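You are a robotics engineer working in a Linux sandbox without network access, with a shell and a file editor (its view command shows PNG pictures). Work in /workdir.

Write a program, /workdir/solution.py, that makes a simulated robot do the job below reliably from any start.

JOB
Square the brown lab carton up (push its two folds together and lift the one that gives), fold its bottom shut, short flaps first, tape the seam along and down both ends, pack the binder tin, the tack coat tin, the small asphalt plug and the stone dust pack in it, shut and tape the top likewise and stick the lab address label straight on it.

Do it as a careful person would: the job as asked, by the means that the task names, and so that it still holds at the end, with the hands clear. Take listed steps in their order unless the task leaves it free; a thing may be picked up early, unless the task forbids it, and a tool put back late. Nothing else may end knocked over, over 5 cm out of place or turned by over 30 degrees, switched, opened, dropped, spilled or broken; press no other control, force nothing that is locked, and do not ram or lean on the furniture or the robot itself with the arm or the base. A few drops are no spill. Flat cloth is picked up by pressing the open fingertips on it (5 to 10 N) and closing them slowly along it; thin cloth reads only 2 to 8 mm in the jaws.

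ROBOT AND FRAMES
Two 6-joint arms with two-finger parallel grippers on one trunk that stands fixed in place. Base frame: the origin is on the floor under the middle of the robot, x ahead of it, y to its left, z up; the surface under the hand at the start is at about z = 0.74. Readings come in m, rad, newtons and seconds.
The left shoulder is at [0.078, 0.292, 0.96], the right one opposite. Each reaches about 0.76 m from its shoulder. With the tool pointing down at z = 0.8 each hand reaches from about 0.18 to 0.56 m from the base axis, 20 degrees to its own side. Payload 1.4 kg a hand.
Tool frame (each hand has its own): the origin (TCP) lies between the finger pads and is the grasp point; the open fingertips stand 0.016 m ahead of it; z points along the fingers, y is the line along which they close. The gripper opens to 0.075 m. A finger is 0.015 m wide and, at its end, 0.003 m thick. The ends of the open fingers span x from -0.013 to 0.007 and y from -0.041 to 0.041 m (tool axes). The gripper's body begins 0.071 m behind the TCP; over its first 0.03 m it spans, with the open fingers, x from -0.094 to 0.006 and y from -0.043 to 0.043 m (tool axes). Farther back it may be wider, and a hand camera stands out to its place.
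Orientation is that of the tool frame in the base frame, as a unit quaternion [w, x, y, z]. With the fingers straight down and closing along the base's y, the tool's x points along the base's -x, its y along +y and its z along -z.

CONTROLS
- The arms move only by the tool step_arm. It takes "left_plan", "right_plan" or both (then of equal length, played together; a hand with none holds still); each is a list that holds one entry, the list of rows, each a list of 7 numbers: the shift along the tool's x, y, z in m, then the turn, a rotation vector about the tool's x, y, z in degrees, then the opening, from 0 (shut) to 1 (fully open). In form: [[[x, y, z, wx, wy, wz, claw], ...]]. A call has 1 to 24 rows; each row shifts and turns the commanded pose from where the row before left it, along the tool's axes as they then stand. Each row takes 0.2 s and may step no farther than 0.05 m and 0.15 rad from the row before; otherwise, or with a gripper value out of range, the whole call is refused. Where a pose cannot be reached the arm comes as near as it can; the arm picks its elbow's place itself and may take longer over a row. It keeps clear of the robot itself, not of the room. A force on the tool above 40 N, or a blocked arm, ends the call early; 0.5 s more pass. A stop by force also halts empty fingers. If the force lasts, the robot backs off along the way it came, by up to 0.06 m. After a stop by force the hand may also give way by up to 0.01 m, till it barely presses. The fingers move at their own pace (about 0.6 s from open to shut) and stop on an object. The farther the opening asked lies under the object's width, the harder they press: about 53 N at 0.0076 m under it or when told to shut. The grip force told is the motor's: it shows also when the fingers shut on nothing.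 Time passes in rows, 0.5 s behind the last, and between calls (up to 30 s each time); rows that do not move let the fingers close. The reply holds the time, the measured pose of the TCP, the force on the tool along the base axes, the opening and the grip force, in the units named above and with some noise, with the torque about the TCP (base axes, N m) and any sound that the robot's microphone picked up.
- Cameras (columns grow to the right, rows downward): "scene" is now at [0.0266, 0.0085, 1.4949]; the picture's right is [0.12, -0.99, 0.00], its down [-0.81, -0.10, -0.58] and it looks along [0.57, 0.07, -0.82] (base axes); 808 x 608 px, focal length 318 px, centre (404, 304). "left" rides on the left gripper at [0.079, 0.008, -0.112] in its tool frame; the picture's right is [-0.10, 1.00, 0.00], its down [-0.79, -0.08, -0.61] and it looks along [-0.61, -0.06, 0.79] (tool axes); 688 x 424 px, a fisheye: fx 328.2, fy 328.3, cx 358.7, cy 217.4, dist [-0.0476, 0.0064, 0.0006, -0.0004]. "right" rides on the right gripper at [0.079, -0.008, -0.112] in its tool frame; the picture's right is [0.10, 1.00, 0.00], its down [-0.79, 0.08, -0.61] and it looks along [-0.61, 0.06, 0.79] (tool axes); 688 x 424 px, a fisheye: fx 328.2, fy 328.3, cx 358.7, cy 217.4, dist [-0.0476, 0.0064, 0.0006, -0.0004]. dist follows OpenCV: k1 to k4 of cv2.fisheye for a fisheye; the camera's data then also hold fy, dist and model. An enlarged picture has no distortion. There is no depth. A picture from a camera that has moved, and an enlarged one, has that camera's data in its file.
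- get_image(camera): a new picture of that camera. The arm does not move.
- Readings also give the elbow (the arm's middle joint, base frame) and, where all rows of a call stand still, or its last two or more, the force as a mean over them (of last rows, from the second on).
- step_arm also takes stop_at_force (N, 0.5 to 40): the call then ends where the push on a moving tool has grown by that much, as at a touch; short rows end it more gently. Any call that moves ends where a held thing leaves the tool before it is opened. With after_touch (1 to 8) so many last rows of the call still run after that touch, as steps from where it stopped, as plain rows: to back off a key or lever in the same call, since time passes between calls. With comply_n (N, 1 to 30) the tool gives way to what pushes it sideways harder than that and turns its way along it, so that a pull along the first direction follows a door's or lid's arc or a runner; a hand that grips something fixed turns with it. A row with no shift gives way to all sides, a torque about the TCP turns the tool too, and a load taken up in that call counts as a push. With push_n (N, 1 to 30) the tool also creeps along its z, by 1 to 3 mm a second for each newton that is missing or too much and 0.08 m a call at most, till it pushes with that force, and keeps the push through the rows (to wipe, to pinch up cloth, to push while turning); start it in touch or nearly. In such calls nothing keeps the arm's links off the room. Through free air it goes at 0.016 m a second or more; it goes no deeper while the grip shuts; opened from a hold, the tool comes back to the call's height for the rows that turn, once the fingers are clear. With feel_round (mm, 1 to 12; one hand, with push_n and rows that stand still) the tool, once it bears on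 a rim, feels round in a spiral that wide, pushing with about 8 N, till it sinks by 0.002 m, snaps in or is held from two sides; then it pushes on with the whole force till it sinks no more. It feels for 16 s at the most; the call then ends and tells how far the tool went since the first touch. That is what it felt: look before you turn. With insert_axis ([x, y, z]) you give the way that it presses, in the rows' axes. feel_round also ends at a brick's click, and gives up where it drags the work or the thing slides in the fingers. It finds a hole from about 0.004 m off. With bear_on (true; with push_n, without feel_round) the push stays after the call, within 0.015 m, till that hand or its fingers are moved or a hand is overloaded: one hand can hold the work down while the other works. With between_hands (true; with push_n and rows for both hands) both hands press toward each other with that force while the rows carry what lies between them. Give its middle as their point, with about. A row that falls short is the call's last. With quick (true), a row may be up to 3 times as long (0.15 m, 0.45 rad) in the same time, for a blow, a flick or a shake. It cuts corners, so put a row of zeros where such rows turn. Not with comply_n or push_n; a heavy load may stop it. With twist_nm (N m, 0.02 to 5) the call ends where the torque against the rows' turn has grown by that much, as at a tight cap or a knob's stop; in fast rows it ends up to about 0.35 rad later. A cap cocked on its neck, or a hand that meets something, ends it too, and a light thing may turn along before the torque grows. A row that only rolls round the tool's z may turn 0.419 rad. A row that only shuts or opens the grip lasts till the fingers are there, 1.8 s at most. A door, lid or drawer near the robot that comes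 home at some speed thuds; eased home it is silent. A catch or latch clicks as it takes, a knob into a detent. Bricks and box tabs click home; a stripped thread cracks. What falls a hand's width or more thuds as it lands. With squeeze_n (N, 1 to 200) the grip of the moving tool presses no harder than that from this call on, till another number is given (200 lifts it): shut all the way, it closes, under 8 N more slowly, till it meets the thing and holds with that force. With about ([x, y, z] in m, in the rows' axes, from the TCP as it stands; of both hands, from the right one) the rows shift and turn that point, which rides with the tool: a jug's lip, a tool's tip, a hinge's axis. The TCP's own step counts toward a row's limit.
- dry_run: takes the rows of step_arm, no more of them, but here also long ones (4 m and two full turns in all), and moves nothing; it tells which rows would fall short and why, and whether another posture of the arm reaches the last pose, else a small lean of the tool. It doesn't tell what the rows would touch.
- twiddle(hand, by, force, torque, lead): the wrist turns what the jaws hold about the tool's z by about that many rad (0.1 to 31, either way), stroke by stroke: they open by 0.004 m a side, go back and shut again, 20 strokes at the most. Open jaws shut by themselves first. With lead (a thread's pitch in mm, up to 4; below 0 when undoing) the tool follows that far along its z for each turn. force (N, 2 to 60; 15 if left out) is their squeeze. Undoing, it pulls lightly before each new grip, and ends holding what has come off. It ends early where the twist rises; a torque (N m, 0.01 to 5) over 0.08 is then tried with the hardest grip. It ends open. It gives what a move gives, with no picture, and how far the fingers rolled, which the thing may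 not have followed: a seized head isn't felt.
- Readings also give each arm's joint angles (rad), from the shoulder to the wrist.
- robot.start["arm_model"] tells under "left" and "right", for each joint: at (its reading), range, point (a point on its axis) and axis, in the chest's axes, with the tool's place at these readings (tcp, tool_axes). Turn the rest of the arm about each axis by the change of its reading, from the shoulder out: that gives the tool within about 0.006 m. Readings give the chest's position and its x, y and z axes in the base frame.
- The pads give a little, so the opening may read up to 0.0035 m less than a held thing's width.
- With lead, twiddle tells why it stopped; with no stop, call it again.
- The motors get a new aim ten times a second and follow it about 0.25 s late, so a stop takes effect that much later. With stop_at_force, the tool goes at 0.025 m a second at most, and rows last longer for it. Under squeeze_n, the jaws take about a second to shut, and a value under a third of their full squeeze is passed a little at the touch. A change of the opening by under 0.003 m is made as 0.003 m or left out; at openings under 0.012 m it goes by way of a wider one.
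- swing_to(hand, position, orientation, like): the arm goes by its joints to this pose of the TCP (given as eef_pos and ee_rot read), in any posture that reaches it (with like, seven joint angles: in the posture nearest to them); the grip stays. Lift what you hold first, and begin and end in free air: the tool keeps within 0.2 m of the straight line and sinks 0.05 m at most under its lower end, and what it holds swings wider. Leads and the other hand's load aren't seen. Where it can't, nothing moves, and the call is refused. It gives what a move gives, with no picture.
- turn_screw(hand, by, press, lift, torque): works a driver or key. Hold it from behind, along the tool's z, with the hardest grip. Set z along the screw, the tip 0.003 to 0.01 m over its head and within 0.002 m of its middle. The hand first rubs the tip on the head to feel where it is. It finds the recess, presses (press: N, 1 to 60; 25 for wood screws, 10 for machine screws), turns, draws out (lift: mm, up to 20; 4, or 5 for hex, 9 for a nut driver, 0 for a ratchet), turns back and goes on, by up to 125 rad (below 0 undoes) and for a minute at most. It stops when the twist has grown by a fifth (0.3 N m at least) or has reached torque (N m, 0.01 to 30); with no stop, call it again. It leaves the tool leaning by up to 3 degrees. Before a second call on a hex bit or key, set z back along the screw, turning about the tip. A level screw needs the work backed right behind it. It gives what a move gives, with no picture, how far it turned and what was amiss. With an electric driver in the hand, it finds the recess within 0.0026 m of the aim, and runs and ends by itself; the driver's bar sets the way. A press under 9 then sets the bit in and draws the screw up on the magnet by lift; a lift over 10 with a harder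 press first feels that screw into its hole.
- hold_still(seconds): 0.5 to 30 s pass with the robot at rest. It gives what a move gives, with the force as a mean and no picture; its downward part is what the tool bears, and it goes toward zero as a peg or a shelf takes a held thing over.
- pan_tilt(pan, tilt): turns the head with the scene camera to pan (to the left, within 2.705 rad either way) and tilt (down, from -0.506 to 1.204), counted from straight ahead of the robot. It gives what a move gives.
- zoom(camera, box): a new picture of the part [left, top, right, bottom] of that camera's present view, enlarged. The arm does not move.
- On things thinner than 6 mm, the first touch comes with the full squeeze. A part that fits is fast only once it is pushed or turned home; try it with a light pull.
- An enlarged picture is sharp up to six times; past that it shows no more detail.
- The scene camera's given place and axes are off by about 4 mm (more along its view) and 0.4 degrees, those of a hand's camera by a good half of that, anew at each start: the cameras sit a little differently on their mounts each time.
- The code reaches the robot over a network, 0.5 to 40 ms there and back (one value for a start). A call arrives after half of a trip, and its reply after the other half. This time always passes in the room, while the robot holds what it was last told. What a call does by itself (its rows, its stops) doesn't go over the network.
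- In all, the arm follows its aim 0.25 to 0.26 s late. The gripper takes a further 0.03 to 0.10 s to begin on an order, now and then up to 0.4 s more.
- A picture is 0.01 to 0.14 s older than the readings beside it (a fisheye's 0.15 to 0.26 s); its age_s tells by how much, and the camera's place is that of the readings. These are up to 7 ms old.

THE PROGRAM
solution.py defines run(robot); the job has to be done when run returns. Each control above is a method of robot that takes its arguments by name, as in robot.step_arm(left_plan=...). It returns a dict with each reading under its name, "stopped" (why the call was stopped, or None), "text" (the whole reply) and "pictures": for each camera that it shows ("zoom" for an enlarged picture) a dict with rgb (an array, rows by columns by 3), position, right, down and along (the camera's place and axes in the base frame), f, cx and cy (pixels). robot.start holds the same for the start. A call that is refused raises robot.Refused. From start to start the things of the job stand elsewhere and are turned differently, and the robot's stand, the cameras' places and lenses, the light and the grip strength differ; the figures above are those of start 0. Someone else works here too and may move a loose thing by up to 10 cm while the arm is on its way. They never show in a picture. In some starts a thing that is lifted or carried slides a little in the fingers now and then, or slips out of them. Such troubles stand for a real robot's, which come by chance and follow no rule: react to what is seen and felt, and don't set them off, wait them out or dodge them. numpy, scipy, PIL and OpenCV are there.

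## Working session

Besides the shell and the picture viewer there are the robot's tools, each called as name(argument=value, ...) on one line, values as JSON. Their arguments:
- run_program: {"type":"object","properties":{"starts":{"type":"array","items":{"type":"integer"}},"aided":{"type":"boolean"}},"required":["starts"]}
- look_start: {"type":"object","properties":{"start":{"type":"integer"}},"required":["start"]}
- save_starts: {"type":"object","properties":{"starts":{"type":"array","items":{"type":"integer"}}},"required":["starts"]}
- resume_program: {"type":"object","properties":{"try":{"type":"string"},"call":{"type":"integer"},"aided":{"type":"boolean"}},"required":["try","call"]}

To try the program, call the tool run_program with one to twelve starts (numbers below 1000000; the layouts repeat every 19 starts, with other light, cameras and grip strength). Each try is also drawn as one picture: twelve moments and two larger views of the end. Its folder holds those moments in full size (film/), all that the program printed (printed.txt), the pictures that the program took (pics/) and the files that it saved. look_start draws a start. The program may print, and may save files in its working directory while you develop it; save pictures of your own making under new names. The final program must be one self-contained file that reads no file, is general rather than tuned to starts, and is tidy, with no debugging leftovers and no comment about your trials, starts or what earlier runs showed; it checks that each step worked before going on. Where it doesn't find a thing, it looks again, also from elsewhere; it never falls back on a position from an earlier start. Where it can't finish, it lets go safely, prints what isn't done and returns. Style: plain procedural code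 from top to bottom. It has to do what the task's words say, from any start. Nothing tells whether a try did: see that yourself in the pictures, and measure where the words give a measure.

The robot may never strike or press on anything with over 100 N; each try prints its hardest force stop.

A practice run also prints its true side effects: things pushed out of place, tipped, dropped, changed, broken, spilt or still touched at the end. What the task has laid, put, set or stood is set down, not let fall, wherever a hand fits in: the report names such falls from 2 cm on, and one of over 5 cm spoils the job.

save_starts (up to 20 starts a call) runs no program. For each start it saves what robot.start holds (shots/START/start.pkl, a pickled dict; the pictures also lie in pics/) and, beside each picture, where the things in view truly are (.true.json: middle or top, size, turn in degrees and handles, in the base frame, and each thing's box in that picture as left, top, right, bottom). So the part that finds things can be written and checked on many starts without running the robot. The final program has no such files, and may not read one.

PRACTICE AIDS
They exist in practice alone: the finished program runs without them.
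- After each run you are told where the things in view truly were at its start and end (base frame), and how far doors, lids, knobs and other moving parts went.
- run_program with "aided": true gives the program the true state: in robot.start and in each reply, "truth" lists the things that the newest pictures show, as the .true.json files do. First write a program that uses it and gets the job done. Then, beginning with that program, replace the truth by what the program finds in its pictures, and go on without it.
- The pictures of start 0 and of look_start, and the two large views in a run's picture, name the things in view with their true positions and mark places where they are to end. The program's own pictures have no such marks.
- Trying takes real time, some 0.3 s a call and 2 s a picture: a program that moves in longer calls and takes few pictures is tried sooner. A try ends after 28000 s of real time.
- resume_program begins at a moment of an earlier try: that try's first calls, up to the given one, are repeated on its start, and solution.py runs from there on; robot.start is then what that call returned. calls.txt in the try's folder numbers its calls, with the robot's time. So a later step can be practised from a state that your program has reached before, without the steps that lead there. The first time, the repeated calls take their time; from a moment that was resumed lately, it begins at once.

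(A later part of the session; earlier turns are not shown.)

run_program(starts=[247,248,249,250,251,252,253,254,255,256,257,258])

```text
start 247: the program ran to its end; ended at 1383 s after 785 calls; force stops 0; side effects: none; picture: runs/110_start247/film.png
truly, at the start (base frame, m): binder tin middle [0.656, -0.006, 0.758], turned -77.0 degrees; brown lab carton inside top [0.402, 0.124, 0.828], turned -85.0 degrees; tack coat tin middle [0.732, -0.351, 0.758], turned 88.0 degrees; small asphalt plug middle [0.761, -0.268, 0.759], turned -18.0 degrees; stone dust pack middle [0.672, 0.183, 0.757], turned 155.0 degrees; lab address label middle [0.392, 0.354, 0.815], turned -53.0 degrees; label feeder middle [0.413, 0.369, 0.777], turned -53.0 degrees; red tape gun middle [0.498, -0.247, 0.769], turned 6.0 degrees; brown lab carton left bottom flap middle [0.353, 0.16, 0.749], turned to 0.0 degrees (shut 90.0, open 0.0); brown lab carton right bottom flap middle [0.374, -0.089, 0.745], turned to -0.0 degrees (shut 90.0, open 0.0); brown lab carton left wall middle [0.443, 0.167, 0.749], turned to 2.0 degrees (shut 90.0, open 0.0); brown lab carton front bottom flap middle [0.353, 0.12, 0.742], turned to 0.0 degrees (shut 90.0, open 0.0); brown lab carton back bottom flap middle [0.367, -0.05, 0.752], turned to 0.0 degrees (shut 90.0, open 0.0)
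truly, at the end (base frame, m): brown lab carton middle [0.458, -0.019, 0.792], turned -89.0 degrees; lab address label middle [0.337, -0.024, 0.845], turned -177.0 degrees; label feeder middle [0.413, 0.369, 0.777], turned -53.0 degrees
truly, parts that move: brown lab carton left bottom flap turns from 90 (shut) to 0 (open) degrees: 0 at the start, 0 to 155.7 on the way, 90.5 at the end; brown lab carton right bottom flap turns from 90 (shut) to 0 (open) degrees: -0 at the start, -0 to 145.5 on the way, 89.7 at the end; brown lab carton left wall turns from 90 (shut) to 0 (open) degrees: 2 at the start, 2 to 135 on the way, 90.2 at the end; brown lab carton front bottom flap turns from 90 (shut) to 0 (open) degrees: 0 at the start, 0 to 90.5 on the way, 90 at the end; brown lab carton back bottom flap turns from 90 (shut) to 0 (open) degrees: 0 at the start, 0 to 90.3 on the way, 90 at the end; brown lab carton back top flap turns from 90 (shut) to 0 (open) degrees: 0 at the start, -0.1 to 90.5 on the way, 90.2 at the end; brown lab carton left top flap turns from 90 (shut) to 0 (open) degrees: 0 at the start, 0 to 156.1 on the way, 94.4 at the end; brown lab carton front top flap turns from 90 (shut) to 0 (open) degrees: 0 at the start, -1.3 to 90.5 on the way, 90.2 at the end

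start 248: the program ran to its end; ended at 1292 s after 737 calls; force stops 0; side effects: none; picture: runs/110_start248/film.png
truly, at the start (base frame, m): brown lab carton middle [0.41, 0.085, 0.742], turned -90.0 degrees; binder tin middle [0.616, 0.18, 0.758], turned -126.0 degrees; brown lab carton inside top [0.365, 0.085, 0.828], turned -90.0 degrees; tack coat tin middle [0.627, -0.47, 0.758], turned 18.0 degrees; small asphalt plug middle [0.698, -0.364, 0.759], turned 2.0 degrees; stone dust pack middle [0.683, 0.318, 0.757], turned -74.0 degrees; lab address label middle [0.405, 0.33, 0.815], turned -90.0 degrees; label feeder middle [0.431, 0.33, 0.777], turned -90.0 degrees; red tape gun middle [0.416, -0.321, 0.769], turned 10.0 degrees; brown lab carton left bottom flap middle [0.32, 0.125, 0.749], turned to 0.0 degrees (shut 90.0, open 0.0); brown lab carton right bottom flap middle [0.32, -0.125, 0.745], turned to -0.0 degrees (shut 90.0, open 0.0); brown lab carton left wall middle [0.41, 0.125, 0.749], turned to 2.0 degrees (shut 90.0, open 0.0); brown lab carton right wall middle [0.41, -0.125, 0.745], turned to 2.0 degrees (shut 90.0, open 0.0); brown lab carton front bottom flap middle [0.316, 0.085, 0.742], turned to 0.0 degrees (shut 90.0, open 0.0); brown lab carton back bottom flap middle [0.316, -0.085, 0.752], turned to 0.0 degrees (shut 90.0, open 0.0)
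truly, at the end (base frame, m): brown lab carton middle [0.474, -0.045, 0.792], turned -91.0 degrees; lab address label middle [0.345, -0.042, 0.845], turned 178.0 degrees; label feeder middle [0.431, 0.33, 0.777], turned -90.0 degrees; red tape gun middle [0.413, -0.323, 0.769], turned 10.0 degrees
truly, parts that move: brown lab carton left bottom flap turns from 90 (shut) to 0 (open) degrees: 0 at the start, 0 to 153.8 on the way, 89.8 at the end; brown lab carton right bottom flap turns from 90 (shut) to 0 (open) degrees: -0 at the start, -0 to 143.9 on the way, 89.7 at the end; brown lab carton left wall turns from 90 (shut) to 0 (open) degrees: 2 at the start, 2 to 129.9 on the way, 89.1 at the end; brown lab carton right wall turns from 90 (shut) to 0 (open) degrees: 2 at the start, 2 to 129.9 on the way, 89.1 at the end; brown lab carton front bottom flap turns from 90 (shut) to 0 (open) degrees: 0 at the start, 0 to 90.3 on the way, 90 at the end; brown lab carton back bottom flap turns from 90 (shut) to 0 (open) degrees: 0 at the start, 0 to 90.3 on the way, 90 at the end; brown lab carton left top flap turns from 90 (shut) to 0 (open) degrees: 0 at the start, 0 to 154.1 on the way, 93.1 at the end; brown lab carton front top flap turns from 90 (shut) to 0 (open) degrees: 0 at the start, -4.8 to 90.4 on the way, 90.2 at the end

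start 249: the program ran to its end; ended at 191 s after 155 calls; force stops 0; side effects: none; picture: runs/110_start249/film.png
truly, at the start (base frame, m): binder tin middle [0.487, 0.138, 0.758], turned 17.0 degrees; brown lab carton inside top [0.265, 0.185, 0.828], turned -90.0 degrees; tack coat tin middle [0.569, -0.209, 0.758], turned -170.0 degrees; small asphalt plug middle [0.502, 0.033, 0.759], turned -97.0 degrees; stone dust pack middle [0.525, 0.234, 0.757], turned -141.0 degrees; lab address label middle [0.305, 0.43, 0.815], turned -90.0 degrees; brown lab carton left wall middle [0.31, 0.225, 0.749], turned to 2.0 degrees (shut 90.0, open 0.0); label feeder middle [0.331, 0.43, 0.777], turned -90.0 degrees; brown lab carton left bottom flap middle [0.22, 0.225, 0.749], turned to 0.0 degrees (shut 90.0, open 0.0); brown lab carton left top flap middle [0.4, 0.225, 0.749], turned to 0.0 degrees (shut 90.0, open 0.0); red tape gun middle [0.316, -0.221, 0.769], turned 10.0 degrees; brown lab carton front bottom flap middle [0.216, 0.185, 0.742], turned to 0.0 degrees (shut 90.0, open 0.0); brown lab carton front top flap middle [0.404, 0.185, 0.742], turned to 0.0 degrees (shut 90.0, open 0.0); brown lab carton back wall middle [0.31, 0.015, 0.752], turned to 178.0 degrees (shut 90.0, open 0.0); brown lab carton back bottom flap middle [0.216, 0.015, 0.752], turned to 0.0 degrees (shut 90.0, open 0.0); brown lab carton back top flap middle [0.404, 0.015, 0.752], turned to 0.0 degrees (shut 90.0, open 0.0)
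truly, at the end (base frame, m): brown lab carton middle [0.324, -0.025, 0.742], turned -91.0 degrees; binder tin middle [0.487, 0.138, 0.758], turned 17.0 degrees; brown lab carton inside top [0.279, -0.025, 0.828], turned -91.0 degrees; tack coat tin middle [0.565, -0.37, 0.758], turned 172.0 degrees; small asphalt plug middle [0.51, -0.054, 0.759], turned -90.0 degrees; stone dust pack middle [0.525, 0.234, 0.757], turned -141.0 degrees; lab address label middle [0.305, 0.43, 0.815], turned -90.0 degrees; label feeder middle [0.331, 0.43, 0.777], turned -90.0 degrees; red tape gun middle [0.42, -0.541, 0.769], turned 44.0 degrees; brown lab carton right bottom flap middle [0.231, -0.234, 0.745], turned to -0.0 degrees (shut 90.0, open 0.0); brown lab carton right wall middle [0.321, -0.236, 0.745], turned to 2.0 degrees (shut 90.0, open 0.0); brown lab carton back bottom flap middle [0.228, -0.194, 0.752], turned to 0.0 degrees (shut 90.0, open 0.0)
truly, parts that move: brown lab carton left wall turns from 90 (shut) to 0 (open) degrees: 2 at the start, 2 to 2 on the way, 2 at the end; brown lab carton left bottom flap turns from 90 (shut) to 0 (open) degrees: 0 at the start, 0 to 0 on the way, 0 at the end; brown lab carton left top flap turns from 90 (shut) to 0 (open) degrees: 0 at the start, 0 to 0 on the way, 0 at the end; brown lab carton front bottom flap turns from 90 (shut) to 0 (open) degrees: 0 at the start, 0 to 0.1 on the way, 0.1 at the end; brown lab carton front top flap turns from 90 (shut) to 0 (open) degrees: 0 at the start, 0 to 0.1 on the way, 0.1 at the end; brown lab carton back wall turns from 90 (shut) to 0 (open) degrees: 178 at the start, 178 to 178 on the way, 178 at the end; brown lab carton back bottom flap turns from 90 (shut) to 0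 (open) degrees: 0 at the start, 0 to 0 on the way, 0 at the end; brown lab carton back top flap turns from 90 (shut) to 0 (open) degrees: 0 at the start, 0 to 0 on the way, 0 at the end
keep_in_reach: the small asphalt plug is no longer where it was
keep_in_reach: there is no room to put the small asphalt plug down
keep_in_reach: there is no room to put the small asphalt plug down
keep_in_reach: there is no room to put the small asphalt plug down
keep_in_reach: there is no room to put the small asphalt plug down
keep_in_reach: there is no room to put the small asphalt plug down
keep_in_reach: there is no room to put the small asphalt plug down
keep_in_reach: there is no room to put the small asphalt plug down
Not done: keep the small asphalt plug within reach; keep the stone dust pack within reach; square the carton up; stand it bottom up; fold its bottom shut; tape its bottom; turn it over; pack the binder tin; pack the stone dust pack; pack the tack coat tin; pack the small asphalt plug; fold its top shut; tape its top; stick the label on it; put the tape gun back

start 250: the program ran to its end; ended at 1383 s after 774 calls; force stops 0; side effects: none; picture: runs/110_start250/film.png
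truly, at the start (base frame, m): brown lab carton middle [0.315, 0.061, 0.742], turned -87.0 degrees; binder tin middle [0.54, 0.124, 0.758], turned 32.0 degrees; brown lab carton inside top [0.27, 0.059, 0.828], turned -87.0 degrees; tack coat tin middle [0.613, -0.465, 0.758], turned 55.0 degrees; small asphalt plug middle [0.649, -0.342, 0.759], turned 50.0 degrees; stone dust pack middle [0.528, 0.357, 0.757], turned -125.0 degrees; lab address label middle [0.305, 0.288, 0.815], turned -82.0 degrees; red tape gun middle [0.322, -0.344, 0.769], turned 6.0 degrees; label feeder middle [0.331, 0.291, 0.777], turned -82.0 degrees; brown lab carton right bottom flap middle [0.236, -0.153, 0.745], turned to -0.0 degrees (shut 90.0, open 0.0); brown lab carton right wall middle [0.326, -0.149, 0.745], turned to 2.0 degrees (shut 90.0, open 0.0); brown lab carton back bottom flap middle [0.23, -0.113, 0.752], turned to 0.0 degrees (shut 90.0, open 0.0); brown lab carton right top flap middle [0.415, -0.144, 0.745], turned to -0.0 degrees (shut 90.0, open 0.0); brown lab carton back wall middle [0.324, -0.108, 0.752], turned to 178.0 degrees (shut 90.0, open 0.0); brown lab carton back top flap middle [0.417, -0.104, 0.752], turned to 0.0 degrees (shut 90.0, open 0.0)
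truly, at the end (base frame, m): brown lab carton middle [0.496, -0.042, 0.792], turned -92.0 degrees; lab address label middle [0.367, -0.042, 0.845], turned 178.0 degrees; red tape gun middle [0.321, -0.343, 0.769], turned 6.0 degrees; label feeder middle [0.331, 0.291, 0.777], turned -82.0 degrees
truly, parts that move: brown lab carton right bottom flap turns from 90 (shut) to 0 (open) degrees: -0 at the start, -0 to 140.9 on the way, 89.7 at the end; brown lab carton right wall turns from 90 (shut) to 0 (open) degrees: 2 at the start, 2 to 135 on the way, 88.9 at the end; brown lab carton back bottom flap turns from 90 (shut) to 0 (open) degrees: 0 at the start, 0 to 90.4 on the way, 89.9 at the end; brown lab carton right top flap turns from 90 (shut) to 0 (open) degrees: -0 at the start, -0 to 141.8 on the way, 89.9 at the end; brown lab carton back wall turns from 90 (shut) to 0 (open) degrees: 178 at the start, 45 to 178 on the way, 91.1 at the end; brown lab carton back top flap turns from 90 (shut) to 0 (open) degrees: 0 at the start, 0 to 90.3 on the way, 90.1 at the end; brown lab carton left top flap turns from 90 (shut) to 0 (open) degrees: 0 at the start, 0 to 152.9 on the way, 92.4 at the end; brown lab carton front top flap turns from 90 (shut) to 0 (open) degrees: 0 at the start, -3 to 90.4 on the way, 90.2 at the end
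pack: the tack coat tin was not gripped

start 251: the program ran to its end; ended at 1408 s after 783 calls; force stops 0; side effects: none; picture: runs/110_start251/film.png
truly, at the start (base frame, m): brown lab carton middle [0.41, 0.085, 0.742], turned -90.0 degrees; binder tin middle [0.669, 0.335, 0.758], turned -121.0 degrees; brown lab carton inside top [0.365, 0.085, 0.828], turned -90.0 degrees; tack coat tin middle [0.685, -0.439, 0.758], turned 27.0 degrees; small asphalt plug middle [0.619, 0.047, 0.759], turned 9.0 degrees; stone dust pack middle [0.559, 0.416, 0.757], turned -168.0 degrees; lab address label middle [0.405, 0.33, 0.815], turned -90.0 degrees; brown lab carton back bottom flap middle [0.316, -0.085, 0.752], turned to 0.0 degrees (shut 90.0, open 0.0); brown lab carton back wall middle [0.41, -0.085, 0.752], turned to 178.0 degrees (shut 90.0, open 0.0); brown lab carton front bottom flap middle [0.316, 0.085, 0.742], turned to 0.0 degrees (shut 90.0, open 0.0); brown lab carton left bottom flap middle [0.32, 0.125, 0.749], turned to 0.0 degrees (shut 90.0, open 0.0); brown lab carton left wall middle [0.41, 0.125, 0.749], turned to 2.0 degrees (shut 90.0, open 0.0); brown lab carton back top flap middle [0.504, -0.085, 0.752], turned to 0.0 degrees (shut 90.0, open 0.0); label feeder middle [0.431, 0.33, 0.777], turned -90.0 degrees; brown lab carton front top flap middle [0.504, 0.085, 0.742], turned to 0.0 degrees (shut 90.0, open 0.0); red tape gun middle [0.416, -0.321, 0.769], turned 10.0 degrees
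truly, at the end (base frame, m): brown lab carton middle [0.486, -0.061, 0.793], turned -91.0 degrees; lab address label middle [0.357, -0.053, 0.845], turned 178.0 degrees; label feeder middle [0.431, 0.33, 0.777], turned -90.0 degrees; red tape gun middle [0.413, -0.32, 0.769], turned 11.0 degrees
truly, parts that move: brown lab carton back bottom flap turns from 90 (shut) to 0 (open) degrees: 0 at the start, 0 to 90.3 on the way, 89.9 at the end; brown lab carton back wall turns from 90 (shut) to 0 (open) degrees: 178 at the start, 45 to 178 on the way, 91.3 at the end; brown lab carton front bottom flap turns from 90 (shut) to 0 (open) degrees: 0 at the start, 0 to 90.3 on the way, 90 at the end; brown lab carton left bottom flap turns from 90 (shut) to 0 (open) degrees: 0 at the start, 0 to 150.3 on the way, 89.7 at the end; brown lab carton left wall turns from 90 (shut) to 0 (open) degrees: 2 at the start, 2 to 135 on the way, 88.7 at the end; brown lab carton back top flap turns from 90 (shut) to 0 (open) degrees: 0 at the start, -1.6 to 90.3 on the way, 90.1 at the end; brown lab carton front top flap turns from 90 (shut) to 0 (open) degrees: 0 at the start, -4.8 to 90.4 on the way, 90.2 at the end; brown lab carton left top flap turns from 90 (shut) to 0 (open) degrees: 0 at the start, 0 to 153.3 on the way, 92.7 at the end
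pack: the binder tin is no longer where it was

start 252: the program ran to its end; ended at 1346 s after 740 calls; force stops 0; side effects: none; picture: runs/110_start252/film.png
truly, at the start (base frame, m): brown lab carton middle [0.31, 0.085, 0.742], turned -90.0 degrees; binder tin middle [0.556, 0.331, 0.758], turned -143.0 degrees; brown lab carton inside top [0.265, 0.085, 0.828], turned -90.0 degrees; tack coat tin middle [0.539, -0.409, 0.758], turned -17.0 degrees; small asphalt plug middle [0.524, -0.067, 0.759], turned -109.0 degrees; stone dust pack middle [0.437, 0.457, 0.757], turned 95.0 degrees; lab address label middle [0.305, 0.33, 0.815], turned -90.0 degrees; red tape gun middle [0.316, -0.321, 0.769], turned 10.0 degrees; label feeder middle [0.331, 0.33, 0.777], turned -90.0 degrees; brown lab carton right wall middle [0.31, -0.125, 0.745], turned to 2.0 degrees (shut 90.0, open 0.0); brown lab carton right bottom flap middle [0.22, -0.125, 0.745], turned to -0.0 degrees (shut 90.0, open 0.0); brown lab carton right top flap middle [0.4, -0.125, 0.745], turned to -0.0 degrees (shut 90.0, open 0.0); brown lab carton back wall middle [0.31, -0.085, 0.752], turned to 178.0 degrees (shut 90.0, open 0.0); brown lab carton back bottom flap middle [0.216, -0.085, 0.752], turned to 0.0 degrees (shut 90.0, open 0.0); brown lab carton back top flap middle [0.404, -0.085, 0.752], turned to 0.0 degrees (shut 90.0, open 0.0)
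truly, at the end (base frame, m): brown lab carton middle [0.479, -0.039, 0.792], turned -91.0 degrees; lab address label middle [0.351, -0.034, 0.845], turned 179.0 degrees; label feeder middle [0.331, 0.33, 0.777], turned -90.0 degrees; red tape gun middle [0.316, -0.322, 0.769], turned 10.0 degrees
truly, parts that move: brown lab carton right wall turns from 90 (shut) to 0 (open) degrees: 2 at the start, 2 to 135 on the way, 88.5 at the end; brown lab carton right bottom flap turns from 90 (shut) to 0 (open) degrees: -0 at the start, -0 to 142.3 on the way, 89.7 at the end; brown lab carton right top flap turns from 90 (shut) to 0 (open) degrees: -0 at the start, -0 to 142.9 on the way, 90 at the end; brown lab carton back wall turns from 90 (shut) to 0 (open) degrees: 178 at the start, 45 to 178 on the way, 91.5 at the end; brown lab carton back bottom flap turns from 90 (shut) to 0 (open) degrees: 0 at the start, 0 to 90.3 on the way, 89.9 at the end; brown lab carton back top flap turns from 90 (shut) to 0 (open) degrees: 0 at the start, 0 to 90.3 on the way, 90.2 at the end; brown lab carton front top flap turns from 90 (shut) to 0 (open) degrees: 0 at the start, -0.2 to 90.4 on the way, 90.2 at the end; brown lab carton left top flap turns from 90 (shut) to 0 (open) degrees: 0 at the start, 0 to 154.4 on the way, 93.3 at the end
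tape_seam: the carton does not stay where it is put

start 253: the program ran to its end; ended at 1349 s after 758 calls; force stops 0; side effects: none; picture: runs/110_start253/film.png
truly, at the start (base frame, m): brown lab carton middle [0.468, 0.139, 0.742], turned -63.0 degrees; binder tin middle [0.634, 0.363, 0.758], turned -71.0 degrees; brown lab carton inside top [0.428, 0.118, 0.828], turned -63.0 degrees; tack coat tin middle [0.758, -0.34, 0.758], turned -39.0 degrees; small asphalt plug middle [0.664, 0.184, 0.759], turned 172.0 degrees; stone dust pack middle [0.536, 0.384, 0.757], turned -13.0 degrees; lab address label middle [0.39, 0.436, 0.815], turned -88.0 degrees; brown lab carton front bottom flap middle [0.384, 0.096, 0.742], turned to 0.0 degrees (shut 90.0, open 0.0); brown lab carton left bottom flap middle [0.369, 0.133, 0.749], turned to 0.0 degrees (shut 90.0, open 0.0); brown lab carton back bottom flap middle [0.462, -0.055, 0.752], turned to 0.0 degrees (shut 90.0, open 0.0); label feeder middle [0.416, 0.437, 0.777], turned -88.0 degrees; brown lab carton left wall middle [0.449, 0.174, 0.749], turned to 2.0 degrees (shut 90.0, open 0.0); brown lab carton back wall middle [0.546, -0.012, 0.752], turned to 178.0 degrees (shut 90.0, open 0.0); red tape gun middle [0.498, -0.233, 0.769], turned 9.0 degrees; brown lab carton left top flap middle [0.529, 0.216, 0.749], turned to 0.0 degrees (shut 90.0, open 0.0); brown lab carton front top flap middle [0.551, 0.182, 0.742], turned to 0.0 degrees (shut 90.0, open 0.0)
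truly, at the end (base frame, m): brown lab carton middle [0.461, 0.001, 0.793], turned -91.0 degrees; lab address label middle [0.331, 0.003, 0.845], turned 179.0 degrees; label feeder middle [0.416, 0.437, 0.777], turned -88.0 degrees
truly, parts that move: brown lab carton front bottom flap turns from 90 (shut) to 0 (open) degrees: 0 at the start, 0 to 90.3 on the way, 90 at the end; brown lab carton left bottom flap turns from 90 (shut) to 0 (open) degrees: 0 at the start, 0 to 154.4 on the way, 89.8 at the end; brown lab carton back bottom flap turns from 90 (shut) to 0 (open) degrees: 0 at the start, 0 to 90.3 on the way, 89.9 at the end; brown lab carton left wall turns from 90 (shut) to 0 (open) degrees: 2 at the start, 2 to 135 on the way, 88.9 at the end; brown lab carton back wall turns from 90 (shut) to 0 (open) degrees: 178 at the start, 45 to 178 on the way, 91.1 at the end; brown lab carton left top flap turns from 90 (shut) to 0 (open) degrees: 0 at the start, 0 to 153.8 on the way, 93.1 at the end; brown lab carton front top flap turns from 90 (shut) to 0 (open) degrees: 0 at the start, -0.9 to 90.4 on the way, 90.2 at the end; brown lab carton back top flap turns from 90 (shut) to 0 (open) degrees: 0 at the start, -3.5 to 90.5 on the way, 90.2 at the end

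start 254: the program ran to its end; ended at 1209 s after 723 calls; force stops 0; side effects: none; picture: runs/110_start254/film.png
truly, at the start (base frame, m): brown lab carton middle [0.359, 0.018, 0.742], turned -74.0 degrees; binder tin middle [0.655, 0.188, 0.758], turned -65.0 degrees; brown lab carton inside top [0.316, 0.006, 0.828], turned -74.0 degrees; tack coat tin middle [0.535, -0.553, 0.758], turned 60.0 degrees; small asphalt plug middle [0.681, -0.452, 0.759], turned 163.0 degrees; stone dust pack middle [0.707, 0.271, 0.757], turned 6.0 degrees; lab address label middle [0.426, 0.268, 0.815], turned -97.0 degrees; red tape gun middle [0.426, -0.363, 0.769], turned 9.0 degrees; label feeder middle [0.451, 0.265, 0.777], turned -97.0 degrees; brown lab carton right bottom flap middle [0.33, -0.209, 0.745], turned to -0.0 degrees (shut 90.0, open 0.0); brown lab carton back bottom flap middle [0.315, -0.171, 0.752], turned to 0.0 degrees (shut 90.0, open 0.0); brown lab carton right wall middle [0.417, -0.184, 0.745], turned to 2.0 degrees (shut 90.0, open 0.0); brown lab carton back wall middle [0.406, -0.146, 0.752], turned to 178.0 degrees (shut 90.0, open 0.0)
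truly, at the end (base frame, m): brown lab carton middle [0.498, -0.145, 0.792], turned -89.0 degrees; tack coat tin middle [0.452, -0.143, 0.797], turned 178.0 degrees; stone dust pack middle [0.383, -0.146, 0.76], turned -89.0 degrees; lab address label middle [0.426, 0.268, 0.815], turned -97.0 degrees; brown lab carton right wall middle [0.413, -0.273, 0.792], turned to 89.7 degrees (shut 90.0, open 0.0); brown lab carton right top flap middle [0.412, -0.23, 0.841], turned to 88.0 degrees (shut 90.0, open 0.0); red tape gun middle [0.478, -0.671, 0.769], turned 82.0 degrees; brown lab carton back top flap middle [0.359, -0.148, 0.869], turned to 53.0 degrees (shut 90.0, open 0.0)
truly, parts that move: brown lab carton right bottom flap turns from 90 (shut) to 0 (open) degrees: -0 at the start, -0 to 144.2 on the way, 89.7 at the end; brown lab carton back bottom flap turns from 90 (shut) to 0 (open) degrees: 0 at the start, -1.5 to 90.3 on the way, 89.9 at the end; brown lab carton right wall turns from 90 (shut) to 0 (open) degrees: 2 at the start, 2 to 135 on the way, 89.7 at the end; brown lab carton back wall turns from 90 (shut) to 0 (open) degrees: 178 at the start, 45 to 178 on the way, 90.3 at the end; brown lab carton left top flap turns from 90 (shut) to 0 (open) degrees: 0 at the start, 0 to 152.8 on the way, 92.4 at the end; brown lab carton front top flap turns from 90 (shut) to 0 (open) degrees: 0 at the start, -4.1 to 90.4 on the way, 53.3 at the end; brown lab carton left wall turns from 90 (shut) to 0 (open) degrees: 2 at the start, 2 to 135 on the way, 89.7 at the end; brown lab carton back top flap turns from 90 (shut) to 0 (open) degrees: 0 at the start, 0 to 90.4 on the way, 53 at the end
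pack: the move was stopped: stopped in row 4 (right hand): the held thing left the tool; the commanded pose is now the measured one
withdraw: the stone dust pack slipped out of the fingers
tape_seam: the move was stopped: stopped in row 15 (right hand): the held thing left the tool; the commanded pose is now the measured one
withdraw: the gun slipped out of the fingers
tape_seam: a hand is held up
tape_seam: a hand is held up
tape_seam: a hand is held up
tape_seam: a hand is held up
tape_seam: a hand is held up
tape_seam: a hand is held up
tape_seam: a hand is held up
Not done: tape its top; stick the label on it; put the tape gun back

start 255: the program ran to its end; ended at 1350 s after 778 calls; force stops 0; side effects: none; picture: runs/110_start255/film.png
truly, at the start (base frame, m): brown lab carton middle [0.309, 0.019, 0.742], turned -68.0 degrees; binder tin middle [0.521, 0.065, 0.758], turned 112.0 degrees; brown lab carton inside top [0.268, 0.002, 0.828], turned -68.0 degrees; tack coat tin middle [0.735, -0.369, 0.758], turned -139.0 degrees; small asphalt plug middle [0.556, -0.046, 0.759], turned 47.0 degrees; stone dust pack middle [0.498, 0.401, 0.757], turned -98.0 degrees; lab address label middle [0.254, 0.316, 0.815], turned -107.0 degrees; brown lab carton front bottom flap middle [0.222, -0.016, 0.742], turned to 0.0 degrees (shut 90.0, open 0.0); brown lab carton left top flap middle [0.377, 0.09, 0.749], turned to 0.0 degrees (shut 90.0, open 0.0); brown lab carton left bottom flap middle [0.211, 0.023, 0.749], turned to 0.0 degrees (shut 90.0, open 0.0); label feeder middle [0.279, 0.309, 0.777], turned -107.0 degrees; brown lab carton back bottom flap middle [0.286, -0.174, 0.752], turned to 0.0 degrees (shut 90.0, open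 0.0); brown lab carton left wall middle [0.294, 0.056, 0.749], turned to 2.0 degrees (shut 90.0, open 0.0); brown lab carton back wall middle [0.373, -0.138, 0.752], turned to 178.0 degrees (shut 90.0, open 0.0); brown lab carton front top flap middle [0.396, 0.054, 0.742], turned to 0.0 degrees (shut 90.0, open 0.0); brown lab carton back top flap middle [0.46, -0.103, 0.752], turned to 0.0 degrees (shut 90.0, open 0.0)
truly, at the end (base frame, m): brown lab carton middle [0.475, -0.042, 0.793], turned -90.0 degrees; brown lab carton inside top [0.388, -0.042, 0.748], turned -90.0 degrees; lab address label middle [0.344, -0.043, 0.845], turned 179.0 degrees; label feeder middle [0.279, 0.309, 0.777], turned -107.0 degrees; red tape gun middle [0.414, -0.355, 0.769], turned 3.0 degrees
truly, parts that move: brown lab carton front bottom flap turns from 90 (shut) to 0 (open) degrees: 0 at the start, 0 to 90.4 on the way, 90 at the end; brown lab carton left top flap turns from 90 (shut) to 0 (open) degrees: 0 at the start, 0 to 156.2 on the way, 94.4 at the end; brown lab carton left bottom flap turns from 90 (shut) to 0 (open) degrees: 0 at the start, 0 to 153.9 on the way, 89.7 at the end; brown lab carton back bottom flap turns from 90 (shut) to 0 (open) degrees: 0 at the start, 0 to 90.4 on the way, 89.9 at the end; brown lab carton left wall turns from 90 (shut) to 0 (open) degrees: 2 at the start, 2 to 129.7 on the way, 90.4 at the end; brown lab carton back wall turns from 90 (shut) to 0 (open) degrees: 178 at the start, 50.3 to 178 on the way, 89.6 at the end; brown lab carton front top flap turns from 90 (shut) to 0 (open) degrees: 0 at the start, -2.1 to 90.3 on the way, 90.2 at the end; brown lab carton back top flap turns from 90 (shut) to 0 (open) degrees: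 0 at the start, 0 to 90.5 on the way, 90.1 at the end
pack: the move was stopped: stopped in row 8 (right hand): the held thing left the tool; the commanded pose is now the measured one
withdraw: the small asphalt plug slipped out of the fingers

start 256: the program ran to its end; ended at 1327 s after 739 calls; force stops 0; side effects: none; picture: runs/110_start256/film.png
truly, at the start (base frame, m): brown lab carton middle [0.46, 0.135, 0.742], turned -90.0 degrees; binder tin middle [0.692, 0.063, 0.758], turned -178.0 degrees; brown lab carton inside top [0.415, 0.135, 0.828], turned -90.0 degrees; tack coat tin middle [0.658, -0.103, 0.758], turned 163.0 degrees; small asphalt plug middle [0.718, -0.337, 0.759], turned -10.0 degrees; stone dust pack middle [0.635, 0.306, 0.757], turned -151.0 degrees; lab address label middle [0.455, 0.38, 0.815], turned -90.0 degrees; red tape gun middle [0.466, -0.271, 0.769], turned 10.0 degrees; label feeder middle [0.481, 0.38, 0.777], turned -90.0 degrees; brown lab carton right bottom flap middle [0.37, -0.075, 0.745], turned to -0.0 degrees (shut 90.0, open 0.0); brown lab carton left bottom flap middle [0.37, 0.175, 0.749], turned to 0.0 degrees (shut 90.0, open 0.0); brown lab carton right wall middle [0.46, -0.075, 0.745], turned to 2.0 degrees (shut 90.0, open 0.0); brown lab carton back bottom flap middle [0.366, -0.035, 0.752], turned to 0.0 degrees (shut 90.0, open 0.0)
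truly, at the end (base frame, m): brown lab carton middle [0.482, -0.019, 0.792], turned -90.0 degrees; lab address label middle [0.352, -0.017, 0.845], turned 179.0 degrees; label feeder middle [0.481, 0.38, 0.777], turned -90.0 degrees
truly, parts that move: brown lab carton right bottom flap turns from 90 (shut) to 0 (open) degrees: -0 at the start, -0 to 145.1 on the way, 89.7 at the end; brown lab carton left bottom flap turns from 90 (shut) to 0 (open) degrees: 0 at the start, 0 to 154.6 on the way, 89.9 at the end; brown lab carton right wall turns from 90 (shut) to 0 (open) degrees: 2 at the start, 2 to 135 on the way, 89.3 at the end; brown lab carton back bottom flap turns from 90 (shut) to 0 (open) degrees: 0 at the start, 0 to 90.3 on the way, 90 at the end; brown lab carton back top flap turns from 90 (shut) to 0 (open) degrees: 0 at the start, 0 to 90.6 on the way, 90.3 at the end; brown lab carton left top flap turns from 90 (shut) to 0 (open) degrees: 0 at the start, 0 to 157 on the way, 94.9 at the end; brown lab carton front top flap turns from 90 (shut) to 0 (open) degrees: 0 at the start, -0.5 to 90.5 on the way, 90.3 at the end; brown lab carton back wall turns from 90 (shut) to 0 (open) degrees: 178 at the start, 45 to 178 on the way, 90.7 at the end
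tape_seam: the move was stopped: stopped in row 11 (right hand): the arm was blocked (forearm on the robot's body); the commanded pose is now the measured one

start 257: the program ran to its end; ended at 1356 s after 759 calls; force stops 0; side effects: none; picture: runs/110_start257/film.png
truly, at the start (base frame, m): binder tin middle [0.347, 0.547, 0.758], turned -78.0 degrees; brown lab carton inside top [0.283, 0.208, 0.828], turned -90.0 degrees; tack coat tin middle [0.656, -0.29, 0.758], turned 117.0 degrees; small asphalt plug middle [0.56, -0.188, 0.759], turned -101.0 degrees; stone dust pack middle [0.513, 0.344, 0.757], turned -96.0 degrees; lab address label middle [0.294, 0.417, 0.815], turned -88.0 degrees; brown lab carton back bottom flap middle [0.235, 0.038, 0.752], turned to 0.0 degrees (shut 90.0, open 0.0); brown lab carton back wall middle [0.329, 0.039, 0.752], turned to 178.0 degrees (shut 90.0, open 0.0); brown lab carton back top flap middle [0.423, 0.039, 0.752], turned to 0.0 degrees (shut 90.0, open 0.0); brown lab carton left bottom flap middle [0.238, 0.248, 0.749], turned to 0.0 degrees (shut 90.0, open 0.0); brown lab carton left wall middle [0.328, 0.249, 0.749], turned to 2.0 degrees (shut 90.0, open 0.0); label feeder middle [0.32, 0.418, 0.777], turned -88.0 degrees; brown lab carton front bottom flap middle [0.234, 0.208, 0.742], turned to 0.0 degrees (shut 90.0, open 0.0); brown lab carton left top flap middle [0.418, 0.249, 0.749], turned to 0.0 degrees (shut 90.0, open 0.0); red tape gun middle [0.321, -0.225, 0.769], turned 2.0 degrees; brown lab carton front top flap middle [0.422, 0.209, 0.742], turned to 0.0 degrees (shut 90.0, open 0.0)
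truly, at the end (base frame, m): brown lab carton middle [0.47, 0.018, 0.793], turned -90.0 degrees; lab address label middle [0.34, 0.023, 0.845], turned 179.0 degrees; label feeder middle [0.32, 0.418, 0.777], turned -88.0 degrees; red tape gun middle [0.319, -0.227, 0.769], turned 3.0 degrees
truly, parts that move: brown lab carton back bottom flap turns from 90 (shut) to 0 (open) degrees: 0 at the start, -0.7 to 90.4 on the way, 90 at the end; brown lab carton back wall turns from 90 (shut) to 0 (open) degrees: 178 at the start, 45 to 178 on the way, 89.7 at the end; brown lab carton back top flap turns from 90 (shut) to 0 (open) degrees: 0 at the start, -0.1 to 90.5 on the way, 90.2 at the end; brown lab carton left bottom flap turns from 90 (shut) to 0 (open) degrees: 0 at the start, 0 to 153 on the way, 89.7 at the end; brown lab carton left wall turns from 90 (shut) to 0 (open) degrees: 2 at the start, 2 to 135 on the way, 90.3 at the end; brown lab carton front bottom flap turns from 90 (shut) to 0 (open) degrees: 0 at the start, -0.8 to 90.4 on the way, 90 at the end; brown lab carton left top flap turns from 90 (shut) to 0 (open) degrees: 0 at the start, 0 to 153.6 on the way, 92.8 at the end; brown lab carton front top flap turns from 90 (shut) to 0 (open) degrees: 0 at the start, -2.2 to 90.5 on the way, 90.2 at the end

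start 258: the program ran to its end; ended at 1413 s after 793 calls; force stops 0; side effects: none; picture: runs/110_start258/film.png
truly, at the start (base frame, m): binder tin middle [0.319, 0.402, 0.758], turned 87.0 degrees; brown lab carton inside top [0.379, 0.201, 0.828], turned -111.0 degrees; tack coat tin middle [0.723, -0.347, 0.758], turned -122.0 degrees; small asphalt plug middle [0.7, -0.252, 0.759], turned 38.0 degrees; stone dust pack middle [0.633, 0.569, 0.757], turned 8.0 degrees; lab address label middle [0.429, 0.453, 0.815], turned -57.0 degrees; brown lab carton back bottom flap middle [0.273, 0.059, 0.752], turned to 0.0 degrees (shut 90.0, open 0.0); brown lab carton back wall middle [0.361, 0.026, 0.752], turned to 178.0 degrees (shut 90.0, open 0.0); brown lab carton back top flap middle [0.448, -0.007, 0.752], turned to 0.0 degrees (shut 90.0, open 0.0); brown lab carton left bottom flap middle [0.351, 0.254, 0.749], turned to 0.0 degrees (shut 90.0, open 0.0); brown lab carton front bottom flap middle [0.333, 0.218, 0.742], turned to 0.0 degrees (shut 90.0, open 0.0); label feeder middle [0.451, 0.467, 0.777], turned -57.0 degrees; brown lab carton left wall middle [0.435, 0.223, 0.749], turned to 2.0 degrees (shut 90.0, open 0.0); red tape gun middle [0.407, -0.206, 0.769], turned 10.0 degrees; brown lab carton front top flap middle [0.509, 0.152, 0.742], turned to 0.0 degrees (shut 90.0, open 0.0); brown lab carton left top flap middle [0.519, 0.191, 0.749], turned to 0.0 degrees (shut 90.0, open 0.0)
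truly, at the end (base frame, m): brown lab carton middle [0.48, 0.058, 0.792], turned -90.0 degrees; lab address label middle [0.349, 0.057, 0.845], turned 179.0 degrees; label feeder middle [0.451, 0.467, 0.777], turned -57.0 degrees
truly, parts that move: brown lab carton back bottom flap turns from 90 (shut) to 0 (open) degrees: 0 at the start, 0 to 90.3 on the way, 90 at the end; brown lab carton back wall turns from 90 (shut) to 0 (open) degrees: 178 at the start, 45 to 178 on the way, 90.6 at the end; brown lab carton back top flap turns from 90 (shut) to 0 (open) degrees: 0 at the start, -5.1 to 90.4 on the way, 90 at the end; brown lab carton left bottom flap turns from 90 (shut) to 0 (open) degrees: 0 at the start, 0 to 150.7 on the way, 89.7 at the end; brown lab carton front bottom flap turns from 90 (shut) to 0 (open) degrees: 0 at the start, 0 to 90.3 on the way, 90 at the end; brown lab carton left wall turns from 90 (shut) to 0 (open) degrees: 2 at the start, 2 to 135 on the way, 89.4 at the end; brown lab carton front top flap turns from 90 (shut) to 0 (open) degrees: 0 at the start, -4.7 to 90.4 on the way, 90.2 at the end; brown lab carton left top flap turns from 90 (shut) to 0 (open) degrees: 0 at the start, 0 to 151.6 on the way, 91.6 at the end
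pack: the binder tin is no longer where it was
return_gun: the move was stopped: stopped in row 6 (right hand): the held thing left the tool; the commanded pose is now the measured one
withdraw: the gun slipped out of the fingers
```

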